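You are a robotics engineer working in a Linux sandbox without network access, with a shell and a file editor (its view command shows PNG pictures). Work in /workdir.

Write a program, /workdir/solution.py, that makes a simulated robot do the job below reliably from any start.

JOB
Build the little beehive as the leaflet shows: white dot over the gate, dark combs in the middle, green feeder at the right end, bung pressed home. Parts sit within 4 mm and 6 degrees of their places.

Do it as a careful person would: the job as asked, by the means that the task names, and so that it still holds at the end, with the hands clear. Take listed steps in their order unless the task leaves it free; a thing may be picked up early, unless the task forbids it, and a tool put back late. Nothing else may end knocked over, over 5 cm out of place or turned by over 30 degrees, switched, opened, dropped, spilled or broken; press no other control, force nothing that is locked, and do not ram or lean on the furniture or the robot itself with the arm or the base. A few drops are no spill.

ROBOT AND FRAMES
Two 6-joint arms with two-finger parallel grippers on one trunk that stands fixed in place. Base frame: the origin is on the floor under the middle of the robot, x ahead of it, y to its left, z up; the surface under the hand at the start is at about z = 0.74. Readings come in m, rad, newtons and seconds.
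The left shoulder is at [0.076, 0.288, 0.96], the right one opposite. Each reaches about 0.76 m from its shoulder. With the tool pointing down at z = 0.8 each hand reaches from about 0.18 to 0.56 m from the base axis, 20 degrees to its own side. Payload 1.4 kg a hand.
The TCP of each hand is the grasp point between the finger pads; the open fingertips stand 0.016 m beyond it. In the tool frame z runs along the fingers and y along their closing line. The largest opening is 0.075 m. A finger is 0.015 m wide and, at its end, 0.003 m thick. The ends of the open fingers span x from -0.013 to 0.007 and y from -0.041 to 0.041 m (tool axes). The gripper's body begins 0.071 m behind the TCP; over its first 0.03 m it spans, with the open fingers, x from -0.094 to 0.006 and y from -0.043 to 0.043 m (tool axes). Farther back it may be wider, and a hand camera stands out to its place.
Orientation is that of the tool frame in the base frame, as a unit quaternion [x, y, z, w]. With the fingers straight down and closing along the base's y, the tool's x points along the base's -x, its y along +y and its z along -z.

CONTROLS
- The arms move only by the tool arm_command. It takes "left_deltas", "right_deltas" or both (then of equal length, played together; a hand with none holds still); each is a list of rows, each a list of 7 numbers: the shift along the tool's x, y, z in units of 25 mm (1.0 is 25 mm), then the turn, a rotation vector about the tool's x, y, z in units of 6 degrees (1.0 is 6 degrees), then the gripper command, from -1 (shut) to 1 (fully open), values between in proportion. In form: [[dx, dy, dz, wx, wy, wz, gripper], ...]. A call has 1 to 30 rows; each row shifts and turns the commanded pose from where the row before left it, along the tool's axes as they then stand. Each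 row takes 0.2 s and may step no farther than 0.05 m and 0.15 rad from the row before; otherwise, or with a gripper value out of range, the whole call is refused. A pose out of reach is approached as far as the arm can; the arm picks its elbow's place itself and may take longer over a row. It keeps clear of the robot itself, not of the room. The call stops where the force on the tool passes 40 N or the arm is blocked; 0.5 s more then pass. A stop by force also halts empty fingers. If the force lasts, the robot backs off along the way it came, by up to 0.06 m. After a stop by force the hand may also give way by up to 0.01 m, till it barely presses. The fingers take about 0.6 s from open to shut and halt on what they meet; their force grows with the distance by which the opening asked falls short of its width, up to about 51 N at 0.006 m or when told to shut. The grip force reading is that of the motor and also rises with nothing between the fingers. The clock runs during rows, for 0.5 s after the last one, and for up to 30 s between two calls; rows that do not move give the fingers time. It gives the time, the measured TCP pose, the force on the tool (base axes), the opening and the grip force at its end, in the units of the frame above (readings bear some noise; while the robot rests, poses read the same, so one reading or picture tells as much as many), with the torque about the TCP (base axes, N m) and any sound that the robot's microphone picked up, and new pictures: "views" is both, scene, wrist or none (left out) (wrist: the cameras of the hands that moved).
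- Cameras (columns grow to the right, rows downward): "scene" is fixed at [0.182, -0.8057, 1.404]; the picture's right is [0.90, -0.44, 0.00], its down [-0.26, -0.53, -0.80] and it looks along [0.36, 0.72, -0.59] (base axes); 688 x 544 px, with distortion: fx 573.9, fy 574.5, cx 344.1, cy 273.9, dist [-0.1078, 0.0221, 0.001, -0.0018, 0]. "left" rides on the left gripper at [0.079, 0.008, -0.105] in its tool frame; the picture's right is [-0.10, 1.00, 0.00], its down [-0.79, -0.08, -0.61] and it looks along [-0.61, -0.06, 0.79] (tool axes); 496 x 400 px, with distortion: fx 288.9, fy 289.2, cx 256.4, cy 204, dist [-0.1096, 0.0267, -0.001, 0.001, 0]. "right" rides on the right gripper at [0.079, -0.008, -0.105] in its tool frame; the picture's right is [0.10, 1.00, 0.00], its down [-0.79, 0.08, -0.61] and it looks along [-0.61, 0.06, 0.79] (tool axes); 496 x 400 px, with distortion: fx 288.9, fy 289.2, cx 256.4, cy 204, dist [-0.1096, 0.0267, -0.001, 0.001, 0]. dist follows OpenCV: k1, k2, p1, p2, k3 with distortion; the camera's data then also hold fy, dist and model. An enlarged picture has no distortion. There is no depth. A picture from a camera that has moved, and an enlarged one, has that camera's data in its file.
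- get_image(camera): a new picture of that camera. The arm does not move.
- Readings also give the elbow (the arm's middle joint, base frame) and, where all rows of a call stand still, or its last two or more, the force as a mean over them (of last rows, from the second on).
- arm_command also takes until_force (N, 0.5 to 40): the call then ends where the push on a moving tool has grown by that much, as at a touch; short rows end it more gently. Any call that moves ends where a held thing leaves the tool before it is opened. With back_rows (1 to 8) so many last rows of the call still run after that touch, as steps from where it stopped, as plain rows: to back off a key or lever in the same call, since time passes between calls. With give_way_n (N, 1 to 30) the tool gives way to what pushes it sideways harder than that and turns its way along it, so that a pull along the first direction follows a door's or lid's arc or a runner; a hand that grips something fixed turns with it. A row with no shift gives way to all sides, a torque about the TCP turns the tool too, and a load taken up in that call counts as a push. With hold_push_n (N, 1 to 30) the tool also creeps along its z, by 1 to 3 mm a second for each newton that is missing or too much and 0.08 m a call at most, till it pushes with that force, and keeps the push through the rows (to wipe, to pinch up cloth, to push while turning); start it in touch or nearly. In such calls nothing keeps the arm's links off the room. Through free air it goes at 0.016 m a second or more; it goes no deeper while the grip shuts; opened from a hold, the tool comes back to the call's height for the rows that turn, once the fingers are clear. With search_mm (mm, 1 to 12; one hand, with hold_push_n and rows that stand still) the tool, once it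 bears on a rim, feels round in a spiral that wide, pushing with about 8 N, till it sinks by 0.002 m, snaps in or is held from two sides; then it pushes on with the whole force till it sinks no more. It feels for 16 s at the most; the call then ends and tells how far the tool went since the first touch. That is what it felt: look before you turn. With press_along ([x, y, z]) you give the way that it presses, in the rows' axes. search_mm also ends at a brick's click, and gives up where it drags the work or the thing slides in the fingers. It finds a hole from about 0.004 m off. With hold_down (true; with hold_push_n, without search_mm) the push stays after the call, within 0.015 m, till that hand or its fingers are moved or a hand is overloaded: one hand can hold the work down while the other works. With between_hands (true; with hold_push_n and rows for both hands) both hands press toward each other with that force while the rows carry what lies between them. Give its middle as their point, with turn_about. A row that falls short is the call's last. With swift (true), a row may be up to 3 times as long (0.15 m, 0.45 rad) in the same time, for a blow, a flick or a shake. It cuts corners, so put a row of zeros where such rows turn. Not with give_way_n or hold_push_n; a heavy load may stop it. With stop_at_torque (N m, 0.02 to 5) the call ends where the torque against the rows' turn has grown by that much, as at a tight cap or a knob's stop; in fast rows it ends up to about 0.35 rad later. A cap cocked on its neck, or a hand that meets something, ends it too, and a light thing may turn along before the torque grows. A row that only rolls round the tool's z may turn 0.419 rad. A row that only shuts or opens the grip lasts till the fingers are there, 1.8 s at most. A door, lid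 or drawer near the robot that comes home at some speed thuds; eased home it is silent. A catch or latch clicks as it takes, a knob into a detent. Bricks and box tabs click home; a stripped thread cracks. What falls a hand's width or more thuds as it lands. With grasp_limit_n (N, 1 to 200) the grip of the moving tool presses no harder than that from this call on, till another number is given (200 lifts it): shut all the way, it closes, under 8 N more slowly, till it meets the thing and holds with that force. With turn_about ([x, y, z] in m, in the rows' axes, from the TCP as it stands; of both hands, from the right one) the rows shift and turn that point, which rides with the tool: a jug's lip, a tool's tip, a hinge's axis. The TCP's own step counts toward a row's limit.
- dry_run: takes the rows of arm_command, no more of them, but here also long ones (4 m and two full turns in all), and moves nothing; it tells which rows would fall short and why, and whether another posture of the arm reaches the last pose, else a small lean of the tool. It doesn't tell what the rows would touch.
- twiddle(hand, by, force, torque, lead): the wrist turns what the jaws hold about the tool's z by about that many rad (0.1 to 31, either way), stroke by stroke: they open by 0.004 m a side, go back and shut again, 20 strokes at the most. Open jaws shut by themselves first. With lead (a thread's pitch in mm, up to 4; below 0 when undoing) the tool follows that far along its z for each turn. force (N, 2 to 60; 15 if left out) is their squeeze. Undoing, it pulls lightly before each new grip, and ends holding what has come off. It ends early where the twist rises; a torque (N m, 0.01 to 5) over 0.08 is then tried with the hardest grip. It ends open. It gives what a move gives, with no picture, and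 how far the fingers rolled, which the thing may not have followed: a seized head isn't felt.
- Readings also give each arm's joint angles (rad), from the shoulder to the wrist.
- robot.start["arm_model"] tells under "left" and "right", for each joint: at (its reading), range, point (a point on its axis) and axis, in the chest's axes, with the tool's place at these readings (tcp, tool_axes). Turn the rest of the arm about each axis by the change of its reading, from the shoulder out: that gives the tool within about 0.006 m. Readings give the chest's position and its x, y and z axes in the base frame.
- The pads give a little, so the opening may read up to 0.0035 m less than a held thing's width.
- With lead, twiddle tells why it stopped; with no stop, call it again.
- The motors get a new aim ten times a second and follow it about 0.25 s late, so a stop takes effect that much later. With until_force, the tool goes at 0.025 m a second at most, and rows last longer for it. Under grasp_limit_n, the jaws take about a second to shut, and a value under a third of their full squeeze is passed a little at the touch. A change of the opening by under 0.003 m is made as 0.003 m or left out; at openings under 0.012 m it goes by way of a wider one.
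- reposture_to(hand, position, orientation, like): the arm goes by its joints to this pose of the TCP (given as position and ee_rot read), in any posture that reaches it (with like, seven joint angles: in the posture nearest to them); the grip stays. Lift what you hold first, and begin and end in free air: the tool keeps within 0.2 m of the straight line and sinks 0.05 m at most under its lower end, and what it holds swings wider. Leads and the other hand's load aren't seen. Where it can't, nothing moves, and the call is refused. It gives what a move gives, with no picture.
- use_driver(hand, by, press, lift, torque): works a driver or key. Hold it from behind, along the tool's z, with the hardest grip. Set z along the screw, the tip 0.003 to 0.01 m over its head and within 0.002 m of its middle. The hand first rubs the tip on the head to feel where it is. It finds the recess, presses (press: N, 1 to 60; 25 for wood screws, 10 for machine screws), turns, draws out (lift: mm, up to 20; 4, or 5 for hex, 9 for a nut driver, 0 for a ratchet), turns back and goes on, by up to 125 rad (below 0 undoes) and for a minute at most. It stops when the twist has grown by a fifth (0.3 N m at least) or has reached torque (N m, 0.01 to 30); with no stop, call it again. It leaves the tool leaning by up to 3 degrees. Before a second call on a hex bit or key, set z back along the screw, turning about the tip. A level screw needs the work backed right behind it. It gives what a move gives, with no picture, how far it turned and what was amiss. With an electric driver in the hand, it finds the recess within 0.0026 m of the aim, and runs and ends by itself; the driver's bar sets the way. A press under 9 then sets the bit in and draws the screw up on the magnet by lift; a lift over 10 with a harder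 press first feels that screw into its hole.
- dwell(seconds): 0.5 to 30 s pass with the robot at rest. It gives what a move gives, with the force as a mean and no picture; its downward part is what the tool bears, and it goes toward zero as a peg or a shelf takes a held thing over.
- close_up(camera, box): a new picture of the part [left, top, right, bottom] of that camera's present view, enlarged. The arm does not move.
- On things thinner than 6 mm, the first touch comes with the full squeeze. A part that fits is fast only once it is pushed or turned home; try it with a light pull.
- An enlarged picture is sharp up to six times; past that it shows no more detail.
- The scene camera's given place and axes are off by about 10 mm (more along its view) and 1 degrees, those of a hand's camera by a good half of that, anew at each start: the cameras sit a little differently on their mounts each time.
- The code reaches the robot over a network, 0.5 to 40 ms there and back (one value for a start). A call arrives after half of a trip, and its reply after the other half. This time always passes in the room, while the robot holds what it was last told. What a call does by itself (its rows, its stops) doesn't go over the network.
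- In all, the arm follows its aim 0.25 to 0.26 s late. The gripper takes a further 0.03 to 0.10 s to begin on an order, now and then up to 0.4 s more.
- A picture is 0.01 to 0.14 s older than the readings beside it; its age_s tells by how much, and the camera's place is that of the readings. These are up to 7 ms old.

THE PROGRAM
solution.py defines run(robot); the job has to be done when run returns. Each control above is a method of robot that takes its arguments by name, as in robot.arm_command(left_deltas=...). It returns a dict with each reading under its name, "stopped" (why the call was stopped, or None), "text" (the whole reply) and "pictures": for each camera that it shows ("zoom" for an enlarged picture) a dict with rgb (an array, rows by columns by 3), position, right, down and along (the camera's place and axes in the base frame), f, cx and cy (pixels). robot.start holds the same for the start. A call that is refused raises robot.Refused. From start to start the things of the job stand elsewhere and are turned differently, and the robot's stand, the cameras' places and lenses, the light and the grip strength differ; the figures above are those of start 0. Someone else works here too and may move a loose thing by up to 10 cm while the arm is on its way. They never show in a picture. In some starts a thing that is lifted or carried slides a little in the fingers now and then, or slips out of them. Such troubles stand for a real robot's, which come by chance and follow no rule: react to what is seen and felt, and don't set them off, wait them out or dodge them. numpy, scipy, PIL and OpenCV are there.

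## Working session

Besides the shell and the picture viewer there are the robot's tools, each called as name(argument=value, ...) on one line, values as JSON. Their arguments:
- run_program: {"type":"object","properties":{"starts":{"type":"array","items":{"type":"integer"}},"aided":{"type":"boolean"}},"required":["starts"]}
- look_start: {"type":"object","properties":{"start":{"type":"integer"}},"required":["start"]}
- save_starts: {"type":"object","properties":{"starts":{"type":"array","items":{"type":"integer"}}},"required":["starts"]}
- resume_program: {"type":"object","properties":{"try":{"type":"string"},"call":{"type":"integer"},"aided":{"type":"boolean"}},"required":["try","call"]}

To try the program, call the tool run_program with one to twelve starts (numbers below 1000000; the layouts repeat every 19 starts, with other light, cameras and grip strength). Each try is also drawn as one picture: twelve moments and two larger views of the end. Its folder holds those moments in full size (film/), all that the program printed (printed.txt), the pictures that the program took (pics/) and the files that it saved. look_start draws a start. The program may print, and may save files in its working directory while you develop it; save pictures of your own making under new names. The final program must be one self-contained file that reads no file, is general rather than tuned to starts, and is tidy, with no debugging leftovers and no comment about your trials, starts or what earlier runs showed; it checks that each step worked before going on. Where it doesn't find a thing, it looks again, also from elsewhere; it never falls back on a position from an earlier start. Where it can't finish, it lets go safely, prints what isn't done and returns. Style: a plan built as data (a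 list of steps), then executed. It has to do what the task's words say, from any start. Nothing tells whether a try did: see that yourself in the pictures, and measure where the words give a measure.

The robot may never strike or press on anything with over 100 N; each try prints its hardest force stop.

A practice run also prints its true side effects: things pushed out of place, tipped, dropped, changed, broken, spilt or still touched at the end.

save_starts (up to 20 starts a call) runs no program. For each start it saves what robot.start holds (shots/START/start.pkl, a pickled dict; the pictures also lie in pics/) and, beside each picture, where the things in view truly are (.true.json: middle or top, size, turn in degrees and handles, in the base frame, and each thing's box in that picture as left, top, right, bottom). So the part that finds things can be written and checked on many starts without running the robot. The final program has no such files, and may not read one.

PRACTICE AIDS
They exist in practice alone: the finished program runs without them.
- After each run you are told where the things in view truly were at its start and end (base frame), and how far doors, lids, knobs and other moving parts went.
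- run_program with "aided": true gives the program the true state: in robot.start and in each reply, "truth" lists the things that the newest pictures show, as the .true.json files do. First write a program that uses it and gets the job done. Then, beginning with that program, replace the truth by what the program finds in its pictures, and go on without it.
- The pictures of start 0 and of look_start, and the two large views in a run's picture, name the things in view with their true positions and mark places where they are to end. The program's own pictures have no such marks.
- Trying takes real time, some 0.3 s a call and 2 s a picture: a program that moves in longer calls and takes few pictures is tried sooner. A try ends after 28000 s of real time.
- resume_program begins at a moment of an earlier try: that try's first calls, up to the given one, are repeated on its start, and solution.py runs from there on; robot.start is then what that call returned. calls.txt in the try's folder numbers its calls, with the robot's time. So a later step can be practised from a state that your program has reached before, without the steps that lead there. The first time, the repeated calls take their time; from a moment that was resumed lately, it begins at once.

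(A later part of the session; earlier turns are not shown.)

```bash
cd /workdir/dev; cat s8_job.py
```

```text
from s7_cell import *  #dev

# ---------------------------------------------------------------- the job


class Mouth:
    """A tight spot, met `height` above the seat by the part's section at `level`. All in mm."""

    def __init__(self, height, within, level=0, aside=(0, 0)):
        self.height, self.within, self.key = height / 1000, within, pose((0, 0, level / 1000))
        tight, wide = 1.5 * np.eye(2)[np.argsort(within)]
        self.aims = (np.array([0 * tight, 0 * tight, tight, -tight, wide, -wide]) + aside) / 1000


class Step:
    """Put a part of this name on the one named `on`, at this place (mm), by way of these tight spots.

    A part that is `guided` is set down with a light push, and one that `snaps` is then pressed home.
    One that `covers` shuts in those before it.
    """

    def __init__(self, name, on=None, place=(0, 0, 0), mouths=(), guided=True, snaps=False, covers=False):
        self.name, self.on, self.place, self.mouths = name, on, pose(np.array(place) / 1000), mouths
        self.guided, self.snaps, self.covers = guided, snaps, covers
        self.play = spread((0.6, 0.6, 2.5), (1.5, 1.5, 0.6)) if guided else spread((2.5, 2.5, 0.7), (0.4, 0.4, 1.5))
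        self.part, self.rounds, self.failures, self.accepted = None, 0, 0, False
        self.tries, self.aim_off = 0, np.zeros(3)  # how often it was set down; what that showed the aim to be off by


def slot(name, k):
    return Step(name, "box", (34 * (k - 3.5), 0, 11.3), [Mouth(86, (2.0, 1.5)), Mouth(13.5, (1.5, 0.5), level=85)])


def leaflet_steps():
    return [Step("floor"),
            Step("gate", "floor", (0, -68, 18.5), [Mouth(17.5, (0.6, 1.0))]),
            Step("box", "floor", (0, 17.3, 17.7), [Mouth(18, (1.2, 0.8), aside=(0, 1.7))], covers=True),
            slot("comb", 3), slot("comb", 4),
            slot("foundation", 1), slot("foundation", 2), slot("foundation", 5),
            slot("feeder", 6),
            Step("crown board", "box", (0, 0, 110), [Mouth(0, (0.8, 0.8))], guided=False, covers=True),
            Step("bung", "crown board", (0, 0, 10.5), [Mouth(14, (0.8, 0.8))], snaps=True),
            Step("roof", "box", (0, 0, 98), [Mouth(21, (1.2, 1.2)), Mouth(0, (0.8, 0.8))], guided=False, covers=True)]


HOVER = 0.007
LOOSE = (3, 3, 5, 2.5, 2.5, 2.5)
FINGERTIP = pose((0.0069, 0, 0.016))
PUSHES = (19, 21, 23, 25, 27, 29)
SEATED = np.array([0.0012, 0.0012, 0.0002, 0.002, 0.002, 0.012])  # the play of a guided part that has gone home
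MOST_ROUNDS = 12


class Builder(Cell):
    """Carries out the steps."""

    def __init__(self, robot, steps):
        super().__init__(robot)
        self.steps, self.site, self.sliding, self.grasp, self.taken = steps, None, False, None, None

    def holder(self):
        return next((arm for arm in self.arms.values() if arm.held), None)

    def check_grip(self, arm):
        if arm.gap < 0.003:
            raise Mishap(f"the {arm.held.name} slipped out")

    def carry(self, arm, T):
        """Takes the held part to a pose."""
        self.travel(arm, T @ inv(arm.held.local), self.sliding)
        self.check_grip(arm)

    # ------------------------------------------------------------ taking and leaving

    def close_on(self, arm, part, g, G):
        """Goes down over a grasp and shuts the fingers."""
        arm.settle(raised(part.T @ G, 0.04), LOOSE, tries=3)
        arm.glide(part.T @ G)
        miss = arm.settle(part.T @ G, (2.5, 1.5, 1.8, 2, 2, 2), tries=5)
        self.note("at grasp", miss_of(arm.T, part.T @ G))  #dev
        if miss > 3:
            raise Mishap(f"the fingers did not get to the {part.name}")
        arm.grip(0.0)
        self.note("gap", arm.gap)  #dev
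        if not -0.005 < arm.gap - part.kind.width[g] < 0.006:
            self.doubt(part, spread(4, 3))
            raise Mishap(f"the fingers missed the {part.name}")

    def hold(self, arm, part, g):
        """Counts a part as held, and as centred between the fingers."""
        if part.parent not in self.arms.values():
            part.haunts.append((part.parent, part.local))
        part.attach(arm)
        part.local = shifted(part.local, (0, -(part.local @ part.kind.G[g])[1, 3], 0))
        arm.held, self.taken = part, inv(part.kind.G[g])
        self.belief.reset(part, self.in_hand(arm, (2.5, 0.8, 2.5), 2.5))
        arm.unsettle(spread(1.5, 0.4))

    def take(self, part, hand, g, skew):
        arm, kind, support = self.arms[hand], part.kind, part.parent
        self.park(self.arms[OTHER[hand]])
        pivot = pose(kind.G[g, :3, 3])
        G = pivot @ flat(0, 0, 0, skew) @ inv(pivot) @ kind.G[g]
        self.grasp, arm.opening = (part, hand, g), OPEN if skew else kind.opening[g]
        self.travel(arm, raised(part.T @ G, 0.04))
        self.look(arm, part)
        self.close_on(arm, part, g, G)
        self.hold(arm, part, g)
        self.sliding = kind.slide[g]
        if skew:
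            part.local = inv(kind.G[g])
            self.doubt(part, spread((14, 1, 2), (0, 0, 8)))
            arm.relax(arm.q)
            self.look(arm, part)
        if support is not None:
            self.doubt(support.line()[-1], FLAT)
        if not self.sliding:
            arm.servo.bear(kind.weight)
            arm.glide(raised(arm.T, kind.rise))
            self.check_grip(arm)
            self.look(arm, part)

    def let_go(self, arm, q, play, support=None):
        part = arm.held
        arm.relax(q)
        self.check_grip(arm)
        arm.grip(min(arm.gap + play, OPEN))
        part.attach(support)
        arm.held, self.sliding = None, False
        if support is None:
            part.T = flat(*part.T[:2, 3], TABLE_Z, yaw_of(part.T))
        self.belief.reset(part, 16 * FLAT if support is None else spread(3, 2))
        arm.unsettle(spread(1.5, 0.4))

    def back_off(self, arm):
        """Draws the hand up and, at the end of the arm's reach, a little inward."""
        inward = unit((shoulder(arm.side) - arm.T[:3, 3]) * (1, 1, 0))
        for way in [height * UP for height in (0.045, 0.03)] + [0.03 * UP + back * inward for back in (0.004, 0.008, 0.015)]:
            if arm.joints_for(shifted(arm.T, way))[1] > -0.02:
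                return arm.glide(shifted(arm.T, way), learn=False)

    def pass_over(self, part, station, hand, g):
        giver, arm, kind = self.holder(), self.arms[hand], part.kind
        self.park(arm)
        self.carry(giver, station)
        giver.settle(station, (6, 6, 6, 2, 2, 3), part.local, tries=3)
        self.look(giver, part)
        self.grasp, arm.opening = (part, hand, g), kind.opening[g]
        self.travel(arm, raised(part.T @ kind.G[g], 0.04))
        self.look(arm, part)
        self.close_on(arm, part, g, kind.G[g])
        giver.held = None
        self.hold(arm, part, g)
        giver.relax(giver.q)
        arm.relax(arm.q, kind.weight)
        giver.grip(kind.opening[g] + 0.01)
        self.back_off(giver)
        self.park(giver)
        self.check_grip(arm)
        self.look(arm, part)

    def set_down(self, part, station):
        """Puts the held part on the table."""
        arm = self.holder()
        self.carry(arm, raised(station, 0.002 if self.sliding else 0.025))
        self.look(arm, part)
        if self.sliding:
            arm.settle(station, (4, 4, 9, 5, 5, 1.5), part.local, tries=3)
        else:
            arm.settle(raised(station, 0.02), (4, 4, 6, 1.5, 1.5, 2), part.local, tries=4)
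        self.leave(arm, station)

    def leave(self, arm, station):
        """Lowers the held part to a place just beneath it, and lets go."""
        part = arm.held
        if not self.sliding:
            arm.glide(raised(station, -0.004) @ inv(part.local), 0.006, learn=False)
        self.let_go(arm, arm.q, 0.02)
        self.back_off(arm)
        self.look(arm, part)

    def lay_down(self, arm):
        """Puts down a part that cannot be carried on; one that hangs askew swings level as it lands."""
        arm.held.local = self.taken
        station = self.planner.refuge(arm)
        self.carry(arm, raised(station, 0.025))
        self.leave(arm, station)

    # ------------------------------------------------------------ fitting parts together

    def enter(self, part, support, place, mouth):
        """Aims the held part at a tight spot by sight, and dips it in."""
        arm = self.holder()

        def height():
            return (part.T @ mouth.key - support.T @ place @ mouth.key)[2, 3] - mouth.height

        for aim in mouth.aims:
            entry = shifted(place, np.r_[aim, mouth.height])
            if abs(height() - HOVER) > 0.005:
                arm.glide(support.T @ raised(entry, HOVER + 0.001) @ inv(part.local), 0.008, learn=False)
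            for _ in range(3):
                self.look(arm, part, support)
                before = arm.q
                off = arm.settle(support.T @ entry @ mouth.key, mouth.within + (3, 1.1, 1.1, 0.7), part.local @ mouth.key, hover=HOVER)
                self.note("aimed", np.array([off]), twist(support.T @ entry @ mouth.key, part.T @ mouth.key), part, support)  #dev
                if np.abs(arm.q - before).max() < 0.025 and off < 1.5:
                    break
            if off > 3:
                raise Mishap(f"the {part.name} cannot be brought over its place")
            q, above = arm.q, height()
            for depth in (0.008, 0.017):
                arm.dip(q, part.local @ mouth.key, above + depth)
                self.check_grip(arm)
                self.note("dipped", twist(support.T @ entry @ mouth.key, part.T @ mouth.key), part, support)  #dev
                if height() < -0.005 if mouth.height else 0.003 - depth < height() < 0.006:
                    return
        raise Mishap(f"the {part.name} does not go in")

    def seat(self, part, step, support, place):
        """Brings the held part over its place, passes it through the tight spots, and sets it down."""
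        arm, over = self.holder(), raised(place, part.kind.rise + 0.006)
        self.carry(arm, support.T @ over)
        part.haunts.append((support, place))
        if part.kind.rise > step.mouths[0].height + 0.015:
            self.look(arm, part, support)
            arm.settle(support.T @ over, (3, 3, 6, 1.5, 1.5, 1.5), part.local, tries=3)
        for mouth in step.mouths:
            self.enter(part, support, shifted(place, -step.aim_off), mouth)
        q = arm.q
        if step.guided:
            arm.glide(support.T @ place @ inv(part.local), 0.005, learn=False)
            q = arm.joints_for(support.T @ place @ inv(part.local))[0]
            self.note("down", twist(support.T @ place, part.T), part, support)  #dev
            arm.press(2.0, q)
            self.note("pressed", twist(support.T @ place, part.T), part, support)  #dev
        self.doubt(support.line()[-1], FLAT)
        self.let_go(arm, q, 0.008, support)
        part.local = place @ nudge(step.play @ np.linalg.solve(step.play + spread(1.5, 0.8), twist(place, part.local)))
        self.belief.reset(part, step.play)
        step.tries, step.accepted = step.tries + 1, False
        self.back_off(arm)
        self.look(arm, part, support)
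        self.note("left", twist(support.T @ place, part.T), part, support)  #dev
        if not step.guided:
            step.aim_off = np.clip(step.aim_off + 0.6 * (part.local - place)[:3, 3] * (1, 1, 0), -0.002, 0.002)
        elif self.placed(step) and not step.snaps:
            part.local = place @ nudge(np.clip(twist(place, part.local), -SEATED, SEATED))
            self.belief.reset(part, np.diag((SEATED / 2 + 0.0002) ** 2))

    def press_home(self, part):
        """Presses on a part's top with the shut fingertips, harder at each call, and listens for its snap."""
        cost = self.planner.picking(part, part.T[None])[0]
        h, g = np.unravel_index(cost.argmin(), cost.shape)
        arm = self.arms[HANDS[h]]
        self.park(self.arms[OTHER[arm.side]])
        self.grasp, arm.opening = (part, arm.side, g), 0.0
        touch = pose(part.shape.hi[2] * UP, part.kind.G[g, :3, :3]) @ pose((0.002, 0, 0))
        self.travel(arm, raised(part.T @ touch @ inv(FINGERTIP), 0.015))
        self.look(arm, part, part.parent)
        off = arm.settle(part.T @ touch, (2, 2, 3, 4, 4, 4), FINGERTIP, hover=HOVER)
        self.note("over", off, miss_of(arm.T @ FINGERTIP, part.T @ touch))  #dev
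        if off > 2:
            raise Mishap(f"the fingers did not get to the {part.name}")
        arm.dip(arm.q, FINGERTIP, (arm.T @ FINGERTIP - part.T @ touch)[2, 3] + 0.006)
        q, self.heard = arm.q, ""
        self.note("touch", miss_of(arm.T @ FINGERTIP, part.T @ touch), part, part.parent)  #dev
        try:
            arm.push(PUSHES[part.pushes], q)
        finally:
            part.pushes += 1
            part.snapped = "snap" in self.heard or part.pushes == len(PUSHES)
        self.note("push", miss_of(arm.T @ FINGERTIP, part.T @ touch), part, part.parent)  #dev
        arm.relax(q)
        self.doubt(part.parent, 4 * FLAT)
        self.back_off(arm)
        self.look(arm, part, part.parent)

    # ------------------------------------------------------------ working through the steps

    def prepare(self):
        """Gets to know the cameras and the table, and gives each step its part."""
        self.lost.clear()
        self.calibrate()
        self.name_frames()
        self.note("calibrated")  #dev
        self.planner.map_table(Colours(self.overview, []).table)
        pool = list(self.parts)
        for step in self.steps:
            step.part = next(part for part in pool if part.name == step.name)
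            pool.remove(step.part)
        self.choose_site()

    def choose_site(self):
        places = {None: np.eye(4)}
        jobs = []
        for step in self.steps:
            places[step.name] = places[step.on] @ step.place
            if step.on is None or not self.placed(step):
                jobs.append((step.part, places[step.name]))
        self.site = self.planner.site(jobs)
        self.note("site", self.site[:2, 3] * 1000, math.degrees(yaw_of(self.site)), self.planner.detail)  #dev
        self.watch(np.r_[TABLE_TOP, apply(self.site, self.kinds["box"].skin * (1, 1, 1.8))])

    def goal(self, step):
        return self.site if step.on is None else self.part(step.on).T @ step.place

    def placed(self, step):
        part = step.part
        if part not in self.parts or part.parent in self.arms.values():
            return False
        if step.on is None:
            return self.part("box").parent is part or (np.array(gap(self.site, part.T)) < (0.015, 0.1)).all()
        off = min((twist(goal, part.T) for goal in part.kind.copies(self.goal(step))), key=lambda off: abs(off[5]))
        aside = 0.006 if step.guided else min(0.0017 + 0.0004 * step.tries + 0.001 * step.accepted, 0.0035)
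        step.accepted = (np.hypot(*off[:2]) < aside and -0.006 < off[2] < 0.0033 and np.hypot(*off[3:5]) < math.radians(3)
                         and (part.kind.round or abs(off[5]) < math.radians(4)))
        return step.accepted

    def done(self, step):
        return self.placed(step) and (step.part.snapped or not step.snaps)

    def beyond_help(self, step):
        """Whether a part that sits on its support is best left as it is."""
        part = step.part
        loaded = part.name == "box" and len(self.group(part)) > 1
        return step.on is not None and part.parent is self.part(step.on) and (loaded or step.rounds >= MOST_ROUNDS)

    def due(self):
        """The step to work on: that of the part in hand, or else the first one that is open and not shut in."""
        over = [self.done(step) or self.beyond_help(step) for step in self.steps]
        first = max([k for k, step in enumerate(self.steps) if step.covers and over[k]], default=0)
        open_steps = [step for k, step in enumerate(self.steps) if k >= first and not over[k]]
        return next(iter([step for step in self.steps if step.part.parent in self.arms.values()] + open_steps), None)

    def advance(self, step):
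        """Plans a part's way to its place, and carries it out up to where the part is next put down."""
        part = step.part
        if step.snaps and self.placed(step):
            return self.press_home(part)
        if step.on is None and step.rounds > 1:
            self.choose_site()
            if self.placed(step):
                return None
        moves = self.planner.route(part, self.goal(step), self.holder() is not None and step.failures % 3 == 2)
        self.note("route", part, moves)  #dev
        if moves is None and self.holder():
            return self.lay_down(self.holder())
        if moves is None:
            raise Mishap(f"the {part.name} is out of reach")
        for move in moves:
            if move[0] == "take":
                self.take(part, *move[1:])
            elif move[0] == "pass":
                self.pass_over(part, *move[1:])
            elif move is moves[-1] and step.on is not None:
                support = self.part(step.on)
                places = part.kind.copies(step.place)
                return self.seat(part, step, support, min(places, key=lambda place: gap(support.T @ place, move[1])[1]))
            else:
                return self.set_down(part, move[1])

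    def recover(self, mishap):
        """Gets the hands clear after a mishap, and notes what has to be sought."""
        if self.grasp and not isinstance(mishap, Astray):
            self.planner.shun(*self.grasp)
        self.grasp = None
        for arm in sorted(self.arms.values(), key=lambda arm: arm.held is not None):
            part = arm.held
            if part and arm.gap < 0.003:
                self.lose(part)
                arm.held, self.sliding = None, False
                arm.servo.bear(0.0)
            elif part and self.sliding:
                self.let_go(arm, arm.q, 0.02)
            if not arm.held and not arm.opening:
                arm.grip(min(max(arm.gap, 0.016) + 0.014, OPEN))
            for _ in range(3):
                if self.planner.clearance(arm) < 0.012:
                    self.back_off(arm)
        if isinstance(mishap, Astray) and mishap.part in self.parts and mishap.part.parent not in self.arms.values():
            self.lose(mishap.part)

    def build(self):
        """Works on till all steps are done or one has failed too often."""
        mishap, step, setbacks = None, None, 0
        while setbacks < 40:
            try:
                if mishap:
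                    self.recover(mishap)
                mishap = None
                self.search()
                if any(part.name != "leaflet" for part in self.lost):
                    return
                if self.site is None:
                    self.prepare()
                step = self.due()
                if step is None or step.rounds >= MOST_ROUNDS:
                    return
                step.rounds += 1
                self.keep()  #dev
                self.advance(step)
            except (Mishap, self.robot.Refused) as error:
                self.note("MISHAP", error)  #dev
                mishap, setbacks = error, setbacks + 1
                if step:
                    step.failures += 1

    def keep(self):  #dev
        pass  #dev

    def finish(self):
        """Puts down what is still held, draws the hands back, and tells what is not done."""
        for attempt in range(5):
            try:
                arm = self.holder()
                if arm and attempt < 2:
                    self.lay_down(arm)
                elif arm:
                    self.leave(arm, self.planner.landing(arm.held))
                for arm in self.arms.values():
                    self.park(arm)
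                break
            except (Mishap, self.robot.Refused) as error:
                with contextlib.suppress(Mishap, self.robot.Refused):
                    self.recover(error)
        for part in self.lost:
            print(f"Not found: the {part.name}")
        undone = [step.name for step in self.steps if not self.done(step)]
        print("Not done: " + ", ".join(undone) if undone else "The beehive is built.")


def run(robot):
    builder = Builder(robot, leaflet_steps())
    builder.build()
    builder.finish()
```

```bash
cd /workdir/dev; cat lab.py; cat t57.py; cat lg.sh; cat st.py; cat sr.py; cat build.py
```

```text
# development harness
from s8_job import *
from dv import overlay, wire
import pickle, time, traceback
np.set_printoptions(precision=1,suppress=True,linewidth=200)
MM=np.array([1e3,1e3,1e3,57.3,57.3,57.3])
NM={'hive floor':'floor','hive box':'box','crown board':'crown board','hive roof':'roof','cork bung':'bung','entrance gate':'gate','gate block':'gate block','frame rack':'rack','foundation frame':'foundation','comb frame':'comb','frame feeder':'feeder','leaflet':'leaflet'}
def fm(T): return f'({T[0,3]*1000:.0f},{T[1,3]*1000:.0f},{T[2,3]*1000:.0f},{math.degrees(yaw_of(T)):.0f})'
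def show(part,r):
    if r is None: return 'NONE'
    k=part.kind; o=''
    def gr(h,g): return f"{h[0]}{math.degrees(math.acos(-k.G[g][2,2])):.0f}{'s' if k.slide[g] else ''}{np.round(k.G[g][:2,3]*1e3).astype(int)}"
    for m in r:
        if m[0]=='take': o+=gr(m[1],m[2])+(f'~{math.degrees(m[3]):.0f}' if m[3] else '')
        if m[0]=='put': o+='>'+fm(m[1])
        if m[0]=='pass': o+='='+fm(m[1])+gr(m[2],m[3])
    return o
class Tap:
    """records all calls"""
    def __init__(s,robot): s.r=robot; s.start=robot.start; s.Refused=robot.Refused; s.log=[]; s.n=0; s.truth={}; s.time=0; s.spent=0
    def __getattr__(s,name):
        def f(**k):
            t=time.time(); r=getattr(s.r,name)(**k); s.n+=1; s.time=r.get('time_s',s.time); s.spent+=time.time()-t
            s.log.append((name,k,{a:b for a,b in r.items() if a!='pictures'}))
            odd={a:b for a,b in r.items() if not a.startswith(('left','right','chest','time','truth','text','pictures','taken')) and 'times;' not in a and not a.startswith('stop') and b}
            if odd: s.say('REPLY',odd)
            if r.get('truth'): s.truth=r['truth']
            return r
        return f
class Lab(Builder):
    short=False
    def __init__(s,robot):
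        s.f=open('log.txt','w'); s.n=0; s.t0=time.time(); s.tap=Tap(robot); s.tap.say=s.say; super().__init__(s.tap,leaflet_steps())
    def say(s,*a): print(f'[{s.tap.n} {s.tap.time:.0f}s {time.time()-s.t0:.0f}]',*a,file=s.f,flush=True)
    def note(s,tag,*w):
        if tag=='fit':
            F,views,rated,bad=w
            s.snaps=getattr(s,'snaps',[])+[(s.n+k,v.camera.T,v.camera.name,v.f,v.c,v.dist,[(p.name,p.T) for p in s.parts+s.robot_bodies()]) for k,v in enumerate(views)]
            for v in views: cv2.imwrite(f'r{s.n:03d}.jpg',v.rgb[...,::-1],[1,95]); cv2.imwrite(f'o{s.n:03d}.jpg',overlay(v,F.edges)[...,::-1]); s.n+=1
            moved=[f'{b.name[:4]}{twist(st,b.local)*MM}' for b,st in zip(F.free,F.start) if gap(st,b.local)[0]>.002 or gap(st,b.local)[1]>.025]
            s.say(f'  o{s.n-len(views)}',' '.join(f'{p.name[:3]}:{q:.1f}/{n}/{l:.1f}' for p,(q,n,l) in rated.items() if n>=10 and (l<.45 or isinstance(p.parent,Arm))),*moved,'BAD' if bad else '',*[p.name for p in bad])
        elif tag=='calibrated':
            s.say('FOUND',s.report(s.tap.start.get('truth',[])),'scene',twist(camera_pose(s.tap.start['pictures']['scene']),s.scene.T)*MM)
            if s.short: raise SystemError
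        elif tag in('candidate','tried'): s.say(tag,w[0].name,fm(w[0].T),*[f'{x:.2f}' for x in w[1:]])
        elif tag=='route': s.say('ROUTE',w[0].name,fm(w[0].T),show(*w),f'{s.planner.last:.1f}')
        elif len(w)>2 and isinstance(w[-1],Part):
            s.say(tag,*[x*MM if np.shape(x)==(6,) else x for x in w[:-2]],'| err',s.err(*w[-2:]))
        else: s.say(tag,*[x*MM if isinstance(x,np.ndarray) and x.shape==(6,) else x for x in w])
    def true(s,p):
        c=apply(p.T,p.shape.centre); T=[t for t in s.tap.truth if NM.get(t['name'])==p.name]
        return min(T,key=lambda t:np.linalg.norm(t['centre']-c)) if T else None
    def err(s,p,o):
        a,b=s.true(p),s.true(o)
        if not a or not b: return ''
        d=(apply(p.T,p.shape.centre)-apply(o.T,o.shape.centre))-(np.array(a['centre'])-b['centre'])
        return f"{d@o.T[:3,:3]*1e3} t{a['tilt']}"
    def keep(s):
        d={k:v for k,v in s.__dict__.items() if k not in('f','tap','robot','t0','last','n')}; d['snaps']=[]
        for a in s.arms.values(): a.robot=a.on_reply=None
        pickle.dump(d,open(f'state{s.tap.n}.pkl','wb'))
        for a in s.arms.values(): a.robot,a.on_reply=s.tap,s.on_reply
    @classmethod
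    def restore(cls,robot,path):
        s=cls.__new__(cls); s.__dict__.update(pickle.load(open(path,'rb'))); s.f=open('log.txt','w'); s.n=0; s.t0=time.time(); s.robot=s.tap=Tap(robot); s.tap.say=s.say; s.tap.n=int(path.split('state')[-1][:-4])
        for a in s.arms.values(): a.robot,a.on_reply=s.tap,s.on_reply
        for a in s.arms.values(): a.servo.restart(a.q)
        s.kinds=make_kinds(); s.planner.shunned={}
        for p in s.parts+s.lost:
            p.kind=s.kinds[p.name]; p.shape=p.kind.shape
            for k,v in Part(p.name,p.kind,p.T).__dict__.items(): p.__dict__.setdefault(k,v)
        for old,new in zip(s.steps[::-1],leaflet_steps()[::-1]):
            old.__dict__.update({k:v for k,v in new.__dict__.items() if k not in('part','rounds','failures','accepted','tries','aim_off') or k not in old.__dict__})
        return s
    def from_truth(s):
        for arm in s.arms.values(): s.park(arm)
        v=View(s.picture('scene'),s.scene); T=list(s.tap.truth); have={t['name'] for t in T}; T+=[t for t in s.tap.start['truth'] if t['name'] not in have]
        s.say([t['name'] for t in T])
        for t in sorted(T,key=lambda t:t['name'] not in('frame rack','gate block')):
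            if t['name'] in NM:
                n=NM[t['name']]; s.add(n,flat(*t['centre'][:2],t['foot_top_z'][0],math.radians(t['yaw'])),FLAT,s.part('rack') if n in('comb','foundation','feeder') else s.part('gate block') if n=='gate' else None)
        if not any(p.name=='leaflet' for p in s.parts):
            c=Colours(v,s.robot_bodies()).candidates(s.kinds['leaflet'].shape,pose((0,0,.74)),1,np.array([.85,.05]),(.25,.4)); s.add('leaflet',c[0][1],FLAT*400)
        s.say([p.name for p in s.parts]); s.fit([v]); s.planner.map_table()
    def report(s,truth):
        o=''
        for p in s.parts:
            T=[t for t in truth if NM.get(t['name'])==p.name]
            if T and p.name!='leaflet':
                c=apply(p.T,p.shape.centre); t=min(T,key=lambda t:np.linalg.norm(t['centre']-c))
                o+=f" {p.name[:3]} {np.linalg.norm(c-t['centre'])*1e3:.0f},{math.degrees(wrap(yaw_of(p.T)-math.radians(t['yaw']),2*math.pi/p.kind.turns)):.0f}"+(f'[{p.sureness:.0f}]' if p.sureness<1e9 else '')
        return o+' LOST '*bool(s.lost)+' '.join(p.name for p in s.lost)
    def save(s):
        s.say('robot calls took',round(s.tap.spent)); pickle.dump((s.tap.start,[(n,k,{a:b for a,b in r.items() if a!='pictures'}) for n,k,r in s.tap.log]),open('log.pkl','wb')); pickle.dump(s.snaps,open('snaps.pkl','wb'))
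def go(robot,state=None,cls=None):
    cls=cls or Lab
    c=cls.restore(robot,state) if state else cls(robot)
    try:
        c.build(); c.finish(); c.say('END',[s.name for s in c.steps if not c.done(s)])
    except Exception: c.say(traceback.format_exc())
    finally: c.save()
# routes for all layouts, assuming perfect execution
from fake import *
import os; os.chdir('/tmp')
for n in eval(sys.argv[1]):
    c=make(n); mt=c.planner.map_table; mt(np.array([[0.3,0]]*5)); c.planner.map_table=lambda x:0; c.prepare(); o=f'{n} {fm(c.site)}'
    for s in c.steps:
        if c.placed(s): continue
        r=c.planner.route(s.part,c.goal(s))
        o+=f' | {s.name[:3]} '+(re.sub(r'\[[^]]*\]|\([^)]*\)','',show(s.part,r))+f'{c.planner.last:.0f}' if r else 'NONE') if (re:=__import__('re')) else 0
        T=c.goal(s); s.part.parent=c.part(s.on) if s.on else None; s.part.T=T
    print(o,flush=True)
#!/bin/bash
# usage: lg.sh run [from] [to]  -- short log
f=$(ls -d /workdir/runs/$1* | head -1)/log.txt
awk -v a=${2:-0} -v b=${3:-99999} '{n=substr($1,2)+0; if(n>=a && n<=b) print}' $f | grep -v "^\[[0-9 s]*\]   o" | grep -v "candidate\|tried\|sides\|best of\|^ \[\|] frames\| down \| pressed \| gap \|REPLY .'stop" | cut -c1-150
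# per part: calls, aims, dips, mishaps
import sys,glob,re
for d in sorted(sum([glob.glob('/workdir/runs/'+a+'*') for a in sys.argv[1:]],[])):
    rows=[]; o=''
    for l in open(d+'/log.txt',errors='ignore'):
        m=re.match(r'\[(\d+) (\d+)s \d+\] (\S+) ?(.*)',l)
        if not m:
            if 'Error' in l: o+=' '+l.strip()
            continue
        n,t,tag,rest=m.groups()
        if tag=='ROUTE': rows.append([rest[:4],int(n),0,0,'',re.sub(r'\[[^]]*\]|\([^)]*\)| [\d.]+$','',rest.split(') ',1)[1]).strip()])
        elif rows and tag=='aimed': rows[-1][2]+=1
        elif rows and tag=='dipped': rows[-1][3]+=1
        elif rows and tag=='MISHAP': rows[-1][4]+=' !'+rest[:60]
        elif tag=='END': o+=f' END {n} calls {t}s '+rest
    print(d.split('/')[-1],o); print('   ','; '.join(f'{r[1]} {r[0]} {r[5]} a{r[2]}d{r[3]}{r[4]}' for r in rows))
# sheet of overlays, brightened: run "[n,..]" cols w [raw]
import sys,cv2,glob,numpy as np
sys.path.insert(0,'/workdir/dev')
from sheet import sheet
run=sys.argv[1]; idx=eval(sys.argv[2]); cols=int(sys.argv[3]); w=int(sys.argv[4]); k='r' if len(sys.argv)>5 else 'o'
run=glob.glob(f'/workdir/runs/{run}*')[0]
g=lambda im:(255*(im/255.)**0.55).astype('uint8')
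sheet([(i,g(cv2.imread(f'{run}/{k}{i:03d}.jpg'))[...,::-1]) for i in idx if glob.glob(f'{run}/o{i:03d}.jpg')],'/tmp/s.png',cols,w)
import re,sys
HEAD='''"""Builds the beehive: floor, gate, box, combs, foundations, feeder, crown board, bung and roof.

The parts are found by their colours and then tracked by fitting solid models to the edges in the pictures,
which also tells how far off the readings of the soft arms are. The plan is the list in leaflet_steps().
"""
import contextlib
import itertools
import math

import cv2
import numpy as np
from scipy.optimize import linear_sum_assignment
from scipy.spatial import ConvexHull
from scipy.spatial.transform import Rotation
'''
out=HEAD
for f in 's1_kin s2_shape s3_see s4_arm s5_find s6_plan s7_cell s8_job'.split():
    L=[l for l in open(f'/workdir/dev/{f}.py').read().split('\n') if not l.endswith('#dev') and not re.match(r'(import|from) ',l)]
    out+='\n\n'+'\n'.join(L).strip('\n')+'\n'
out=re.sub(r'\n{3,}(    )',r'\n\n\1',out)
out=re.sub(r'\n{4,}','\n\n\n',out).replace('reply = self.reply =','reply =')
compile(out,'solution.py','exec')
open(sys.argv[1] if len(sys.argv)>1 else '/workdir/solution.py','w').write(out)
print(out.count('\n'),'lines')
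```

```bash
cd /workdir/dev; cat fake.py; ./lg.sh 032_start1004 480 9999 | head -30; ls ../runs/032_start1004 | grep -v "^[or][0-9]" | head -40; python3 st.py 032
```

```text
# kinematic stand-in: no pictures, friction dead band
from lab import *
from dv import start
import sys
class Ref(Exception): pass
class Fake:
    Refused=Ref
    def __init__(s,st):
        s.start=st; s.q={h:joints_of(h,st[h+'_joint angles']) for h in SIDE}; s.cmd={h:fk(h,s.q[h]) for h in SIDE}; s.gap={h:.075 for h in SIDE}; s.t=0; s.cell=None
    def arm_command(s,**k):
        for h in SIDE:
            a=s.cell.arms[h]
            for row in k.get(h+'_deltas',[]):
                assert np.linalg.norm(row[:3])<=2 and np.linalg.norm(row[3:6])*math.radians(6)<=.15
                s.cmd[h]=s.cmd[h]@nudge(np.r_[np.array(row[:3])*.025,np.array(row[3:6])*math.radians(6)]); aim=ik(h,s.cmd[h])[0]
                if a.held: aim=aim-a.effort(s.q[h],(a.servo.x[30]>0)*a.held.kind.weight*UP)
                f=np.array([5,17,15,12,10,11])/1e3; s.q[h]=np.clip(s.q[h],aim-f,aim+f); s.t+=.2
                s.gap[h]=(row[6]+1)/2*.075 if row[6]>-1 else s.cell.width
        r={'stopped':None,'time_s':s.t,'heard':'snap' if s.cell.pressing else ''}
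        for h in SIDE:
            q=s.q[h]; g=-SIDE[h]; T=fk(h,q)
            r.update({h+'_joint angles':[g*q[0],q[1],0,q[2],q[3],g*q[4]+math.pi/2,g*q[5]],h+'_position':T[:3,3],h+'_ee_rot':Rotation.from_matrix(T[:3,:3]).as_quat(),h+'_finger_gap':s.gap[h]})
        return r
class Blind(Lab):
    pressing=False; width=0
    def look(s,*a,**k): pass
    def keep(s): pass
    def calibrate(s): pass
    def name_frames(s): pass
    def close_on(s,arm,part,g,G): s.width=part.kind.width[g]; super().close_on(arm,part,g,G)
    def press_home(s,part): s.pressing=True; super().press_home(part); s.pressing=False
    def seat(s,part,step,support,place): super().seat(part,step,support,place); part.local=place
    def add(c,name,T,parent=None):
        p=c.expect(name); c.lost.remove(p); c.parts.append(p); p.parent=parent; p.T=T; p.sureness=np.inf
def make(n):
    st,T=start(n); f=Fake(st); c=f.cell=Blind(f); c.f=open(f'/tmp/fake{n}.txt','w'); c.snaps=[]; c.lost.clear()
    for t in sorted(T,key=lambda t:t['name'] not in('frame rack','gate block')):
        if t['name'] in NM and t['name']!='leaflet':
            k=NM[t['name']]; c.add(k,flat(*t['centre'][:2],t['foot_top_z'][0],math.radians(t['yaw'])),c.part('rack') if k in('comb','foundation','feeder') else c.part('gate block') if k=='gate' else None)
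    c.add('leaflet',pickle.load(open('/tmp/leaf.pkl','rb'))[n])
    return c
if __name__=='__main__':
  import os; os.chdir('/tmp')
  for n in eval(sys.argv[1]):
    t=time.time()
    try:
        c=make(n)
        c.build(); c.finish()
        print(n,'ok',[s.name for s in c.steps if not c.done(s)],c.tap.n,round(time.time()-t),flush=True)
    except Exception: print(n,traceback.format_exc()[-900:])
[481 969s 1481] left [ 0.1  0.   0.5  0.  -0.   0. ] | err [-0.4  0.8 -0. ] t0
[485 974s 1487] over 0.4385580160304305 [ 0.  -0.1 -5.7 -0.6 -0.6  0. ]
[486 976s 1488] touch [-0.7 -0.4 -1.7 -0.5 -0.8 -0. ] | err [-0.4  0.8 -0.1] t0
[487 982s 1497] REPLY {'heard': 'snap'}
[487 982s 1497] push [-7.2  2.  -0.9 -0.   0.8  0. ] | err [ 0.  -0.1  0.9] t0
[491 985s 1504] ROUTE roof (752,-346,739,96) NONE 1.7
[491 985s 1504] MISHAP the roof is out of reach
[492 988s 1506] ROUTE roof (752,-346,739,96) NONE 1.7
[492 988s 1506] MISHAP the roof is out of reach
[492 988s 1507] ROUTE roof (752,-346,739,96) NONE 1.7
[492 988s 1507] MISHAP the roof is out of reach
[492 988s 1507] ROUTE roof (752,-346,739,96) NONE 1.7
[492 988s 1507] MISHAP the roof is out of reach
[492 988s 1508] ROUTE roof (752,-346,739,96) NONE 1.7
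[492 988s 1508] MISHAP the roof is out of reach
[492 988s 1508] ROUTE roof (752,-346,739,96) NONE 1.7
[492 988s 1508] MISHAP the roof is out of reach
[492 988s 1509] ROUTE roof (752,-346,739,96) NONE 1.7
[492 988s 1509] MISHAP the roof is out of reach
[492 988s 1509] ROUTE roof (752,-346,739,96) NONE 1.7
[492 988s 1509] MISHAP the roof is out of reach
[492 988s 1510] ROUTE roof (752,-346,739,96) NONE 1.7
[492 988s 1510] MISHAP the roof is out of reach
[492 988s 1511] ROUTE roof (752,-346,739,96) NONE 1.7
[492 988s 1511] MISHAP the roof is out of reach
[492 988s 1511] ROUTE roof (752,-346,739,96) NONE 1.7
[492 988s 1511] MISHAP the roof is out of reach
[492 988s 1512] ROUTE roof (752,-346,739,96) NONE 1.7
[492 988s 1512] MISHAP the roof is out of reach
[494 1007s 1528] END ['roof']
calls.txt
film
film.png
log.pkl
log.txt
pics
printed.txt
snaps.pkl
solution.py
state106.pkl
state131.pkl
state160.pkl
state213.pkl
state246.pkl
state301.pkl
state31.pkl
state356.pkl
state391.pkl
state426.pkl
state453.pkl
state481.pkl
state491.pkl
state492.pkl
state53.pkl
state73.pkl
032_start1004  END 494 calls 1007s ['roof']
    31 floo l35s> a0d0; 53 gate l12>r54> a0d0; 73 gate r54> a1d2; 106 box  l70>l62> a0d0; 131 box  l62> a1d1; 160 comb r45=l54> a3d2; 213 comb l62> a3d2; 246 foun r45=l62> a3d2; 301 foun r45=l54> a2d2; 356 foun l62> a3d3; 391 feed r62> a2d3; 426 crow l54> a1d1; 453 bung l62> a2d1; 491 roof NONE a0d0 !the roof is out of reach; 492 roof NONE a0d0 !the roof is out of reach; 492 roof NONE a0d0 !the roof is out of reach; 492 roof NONE a0d0 !the roof is out of reach; 492 roof NONE a0d0 !the roof is out of reach; 492 roof NONE a0d0 !the roof is out of reach; 492 roof NONE a0d0 !the roof is out of reach; 492 roof NONE a0d0 !the roof is out of reach; 492 roof NONE a0d0 !the roof is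 out of reach; 492 roof NONE a0d0 !the roof is out of reach; 492 roof NONE a0d0 !the roof is out of reach; 492 roof NONE a0d0 !the roof is out of reach
032_start1005  END 451 calls 933s []
    28 floo r35s>l45s> a0d0; 45 floo r45> a0d0; 69 gate l45> a1d1; 97 box  l45> a1d1; 123 comb r54> a2d2; 156 comb r54> a2d3; 190 foun r54> a2d2; 224 foun r54> a2d2; 257 foun r62> a2d2; 289 feed r62> a2d2; 318 crow l54> a1d1; 348 bung r54> a1d1 !stopped in row 15 (right hand): the arm was blocked (hand on; 381 roof r54~-50=l62> a5d3
032_start1011  END 504 calls 952s []
    32 floo l35s> a0d0; 52 gate l54> a1d2; 81 box  l45>l54> a0d0; 98 box  l54> a1d1; 124 comb r45> a2d2; 161 comb r45> a2d4; 196 foun r45> a2d2; 228 foun r45> a2d2; 260 foun r54> a2d2; 289 feed r54> a2d2; 318 crow l45> a1d1; 344 crow l45> a1d1; 364 bung l45> a1d1; 404 roof r62~40=l54> a3d2; 460 roof l54> a3d2
032_start1013  END 486 calls 1017s []
    52 floo l25s> a0d0; 70 gate l35> a1d1; 94 box  l45> a1d1; 120 comb r54> a0d0 !stopped in row 7 (right hand): the held thing left the tool;; 134 comb r62> a2d2; 165 comb r54> a3d2; 206 foun r62> a2d2; 237 foun r62> a2d2; 271 foun r54> a4d4; 317 feed r54> a2d2; 357 crow l45> a1d1; 387 bung l54> a1d1; 423 roof r54~15=l70> a3d2
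```

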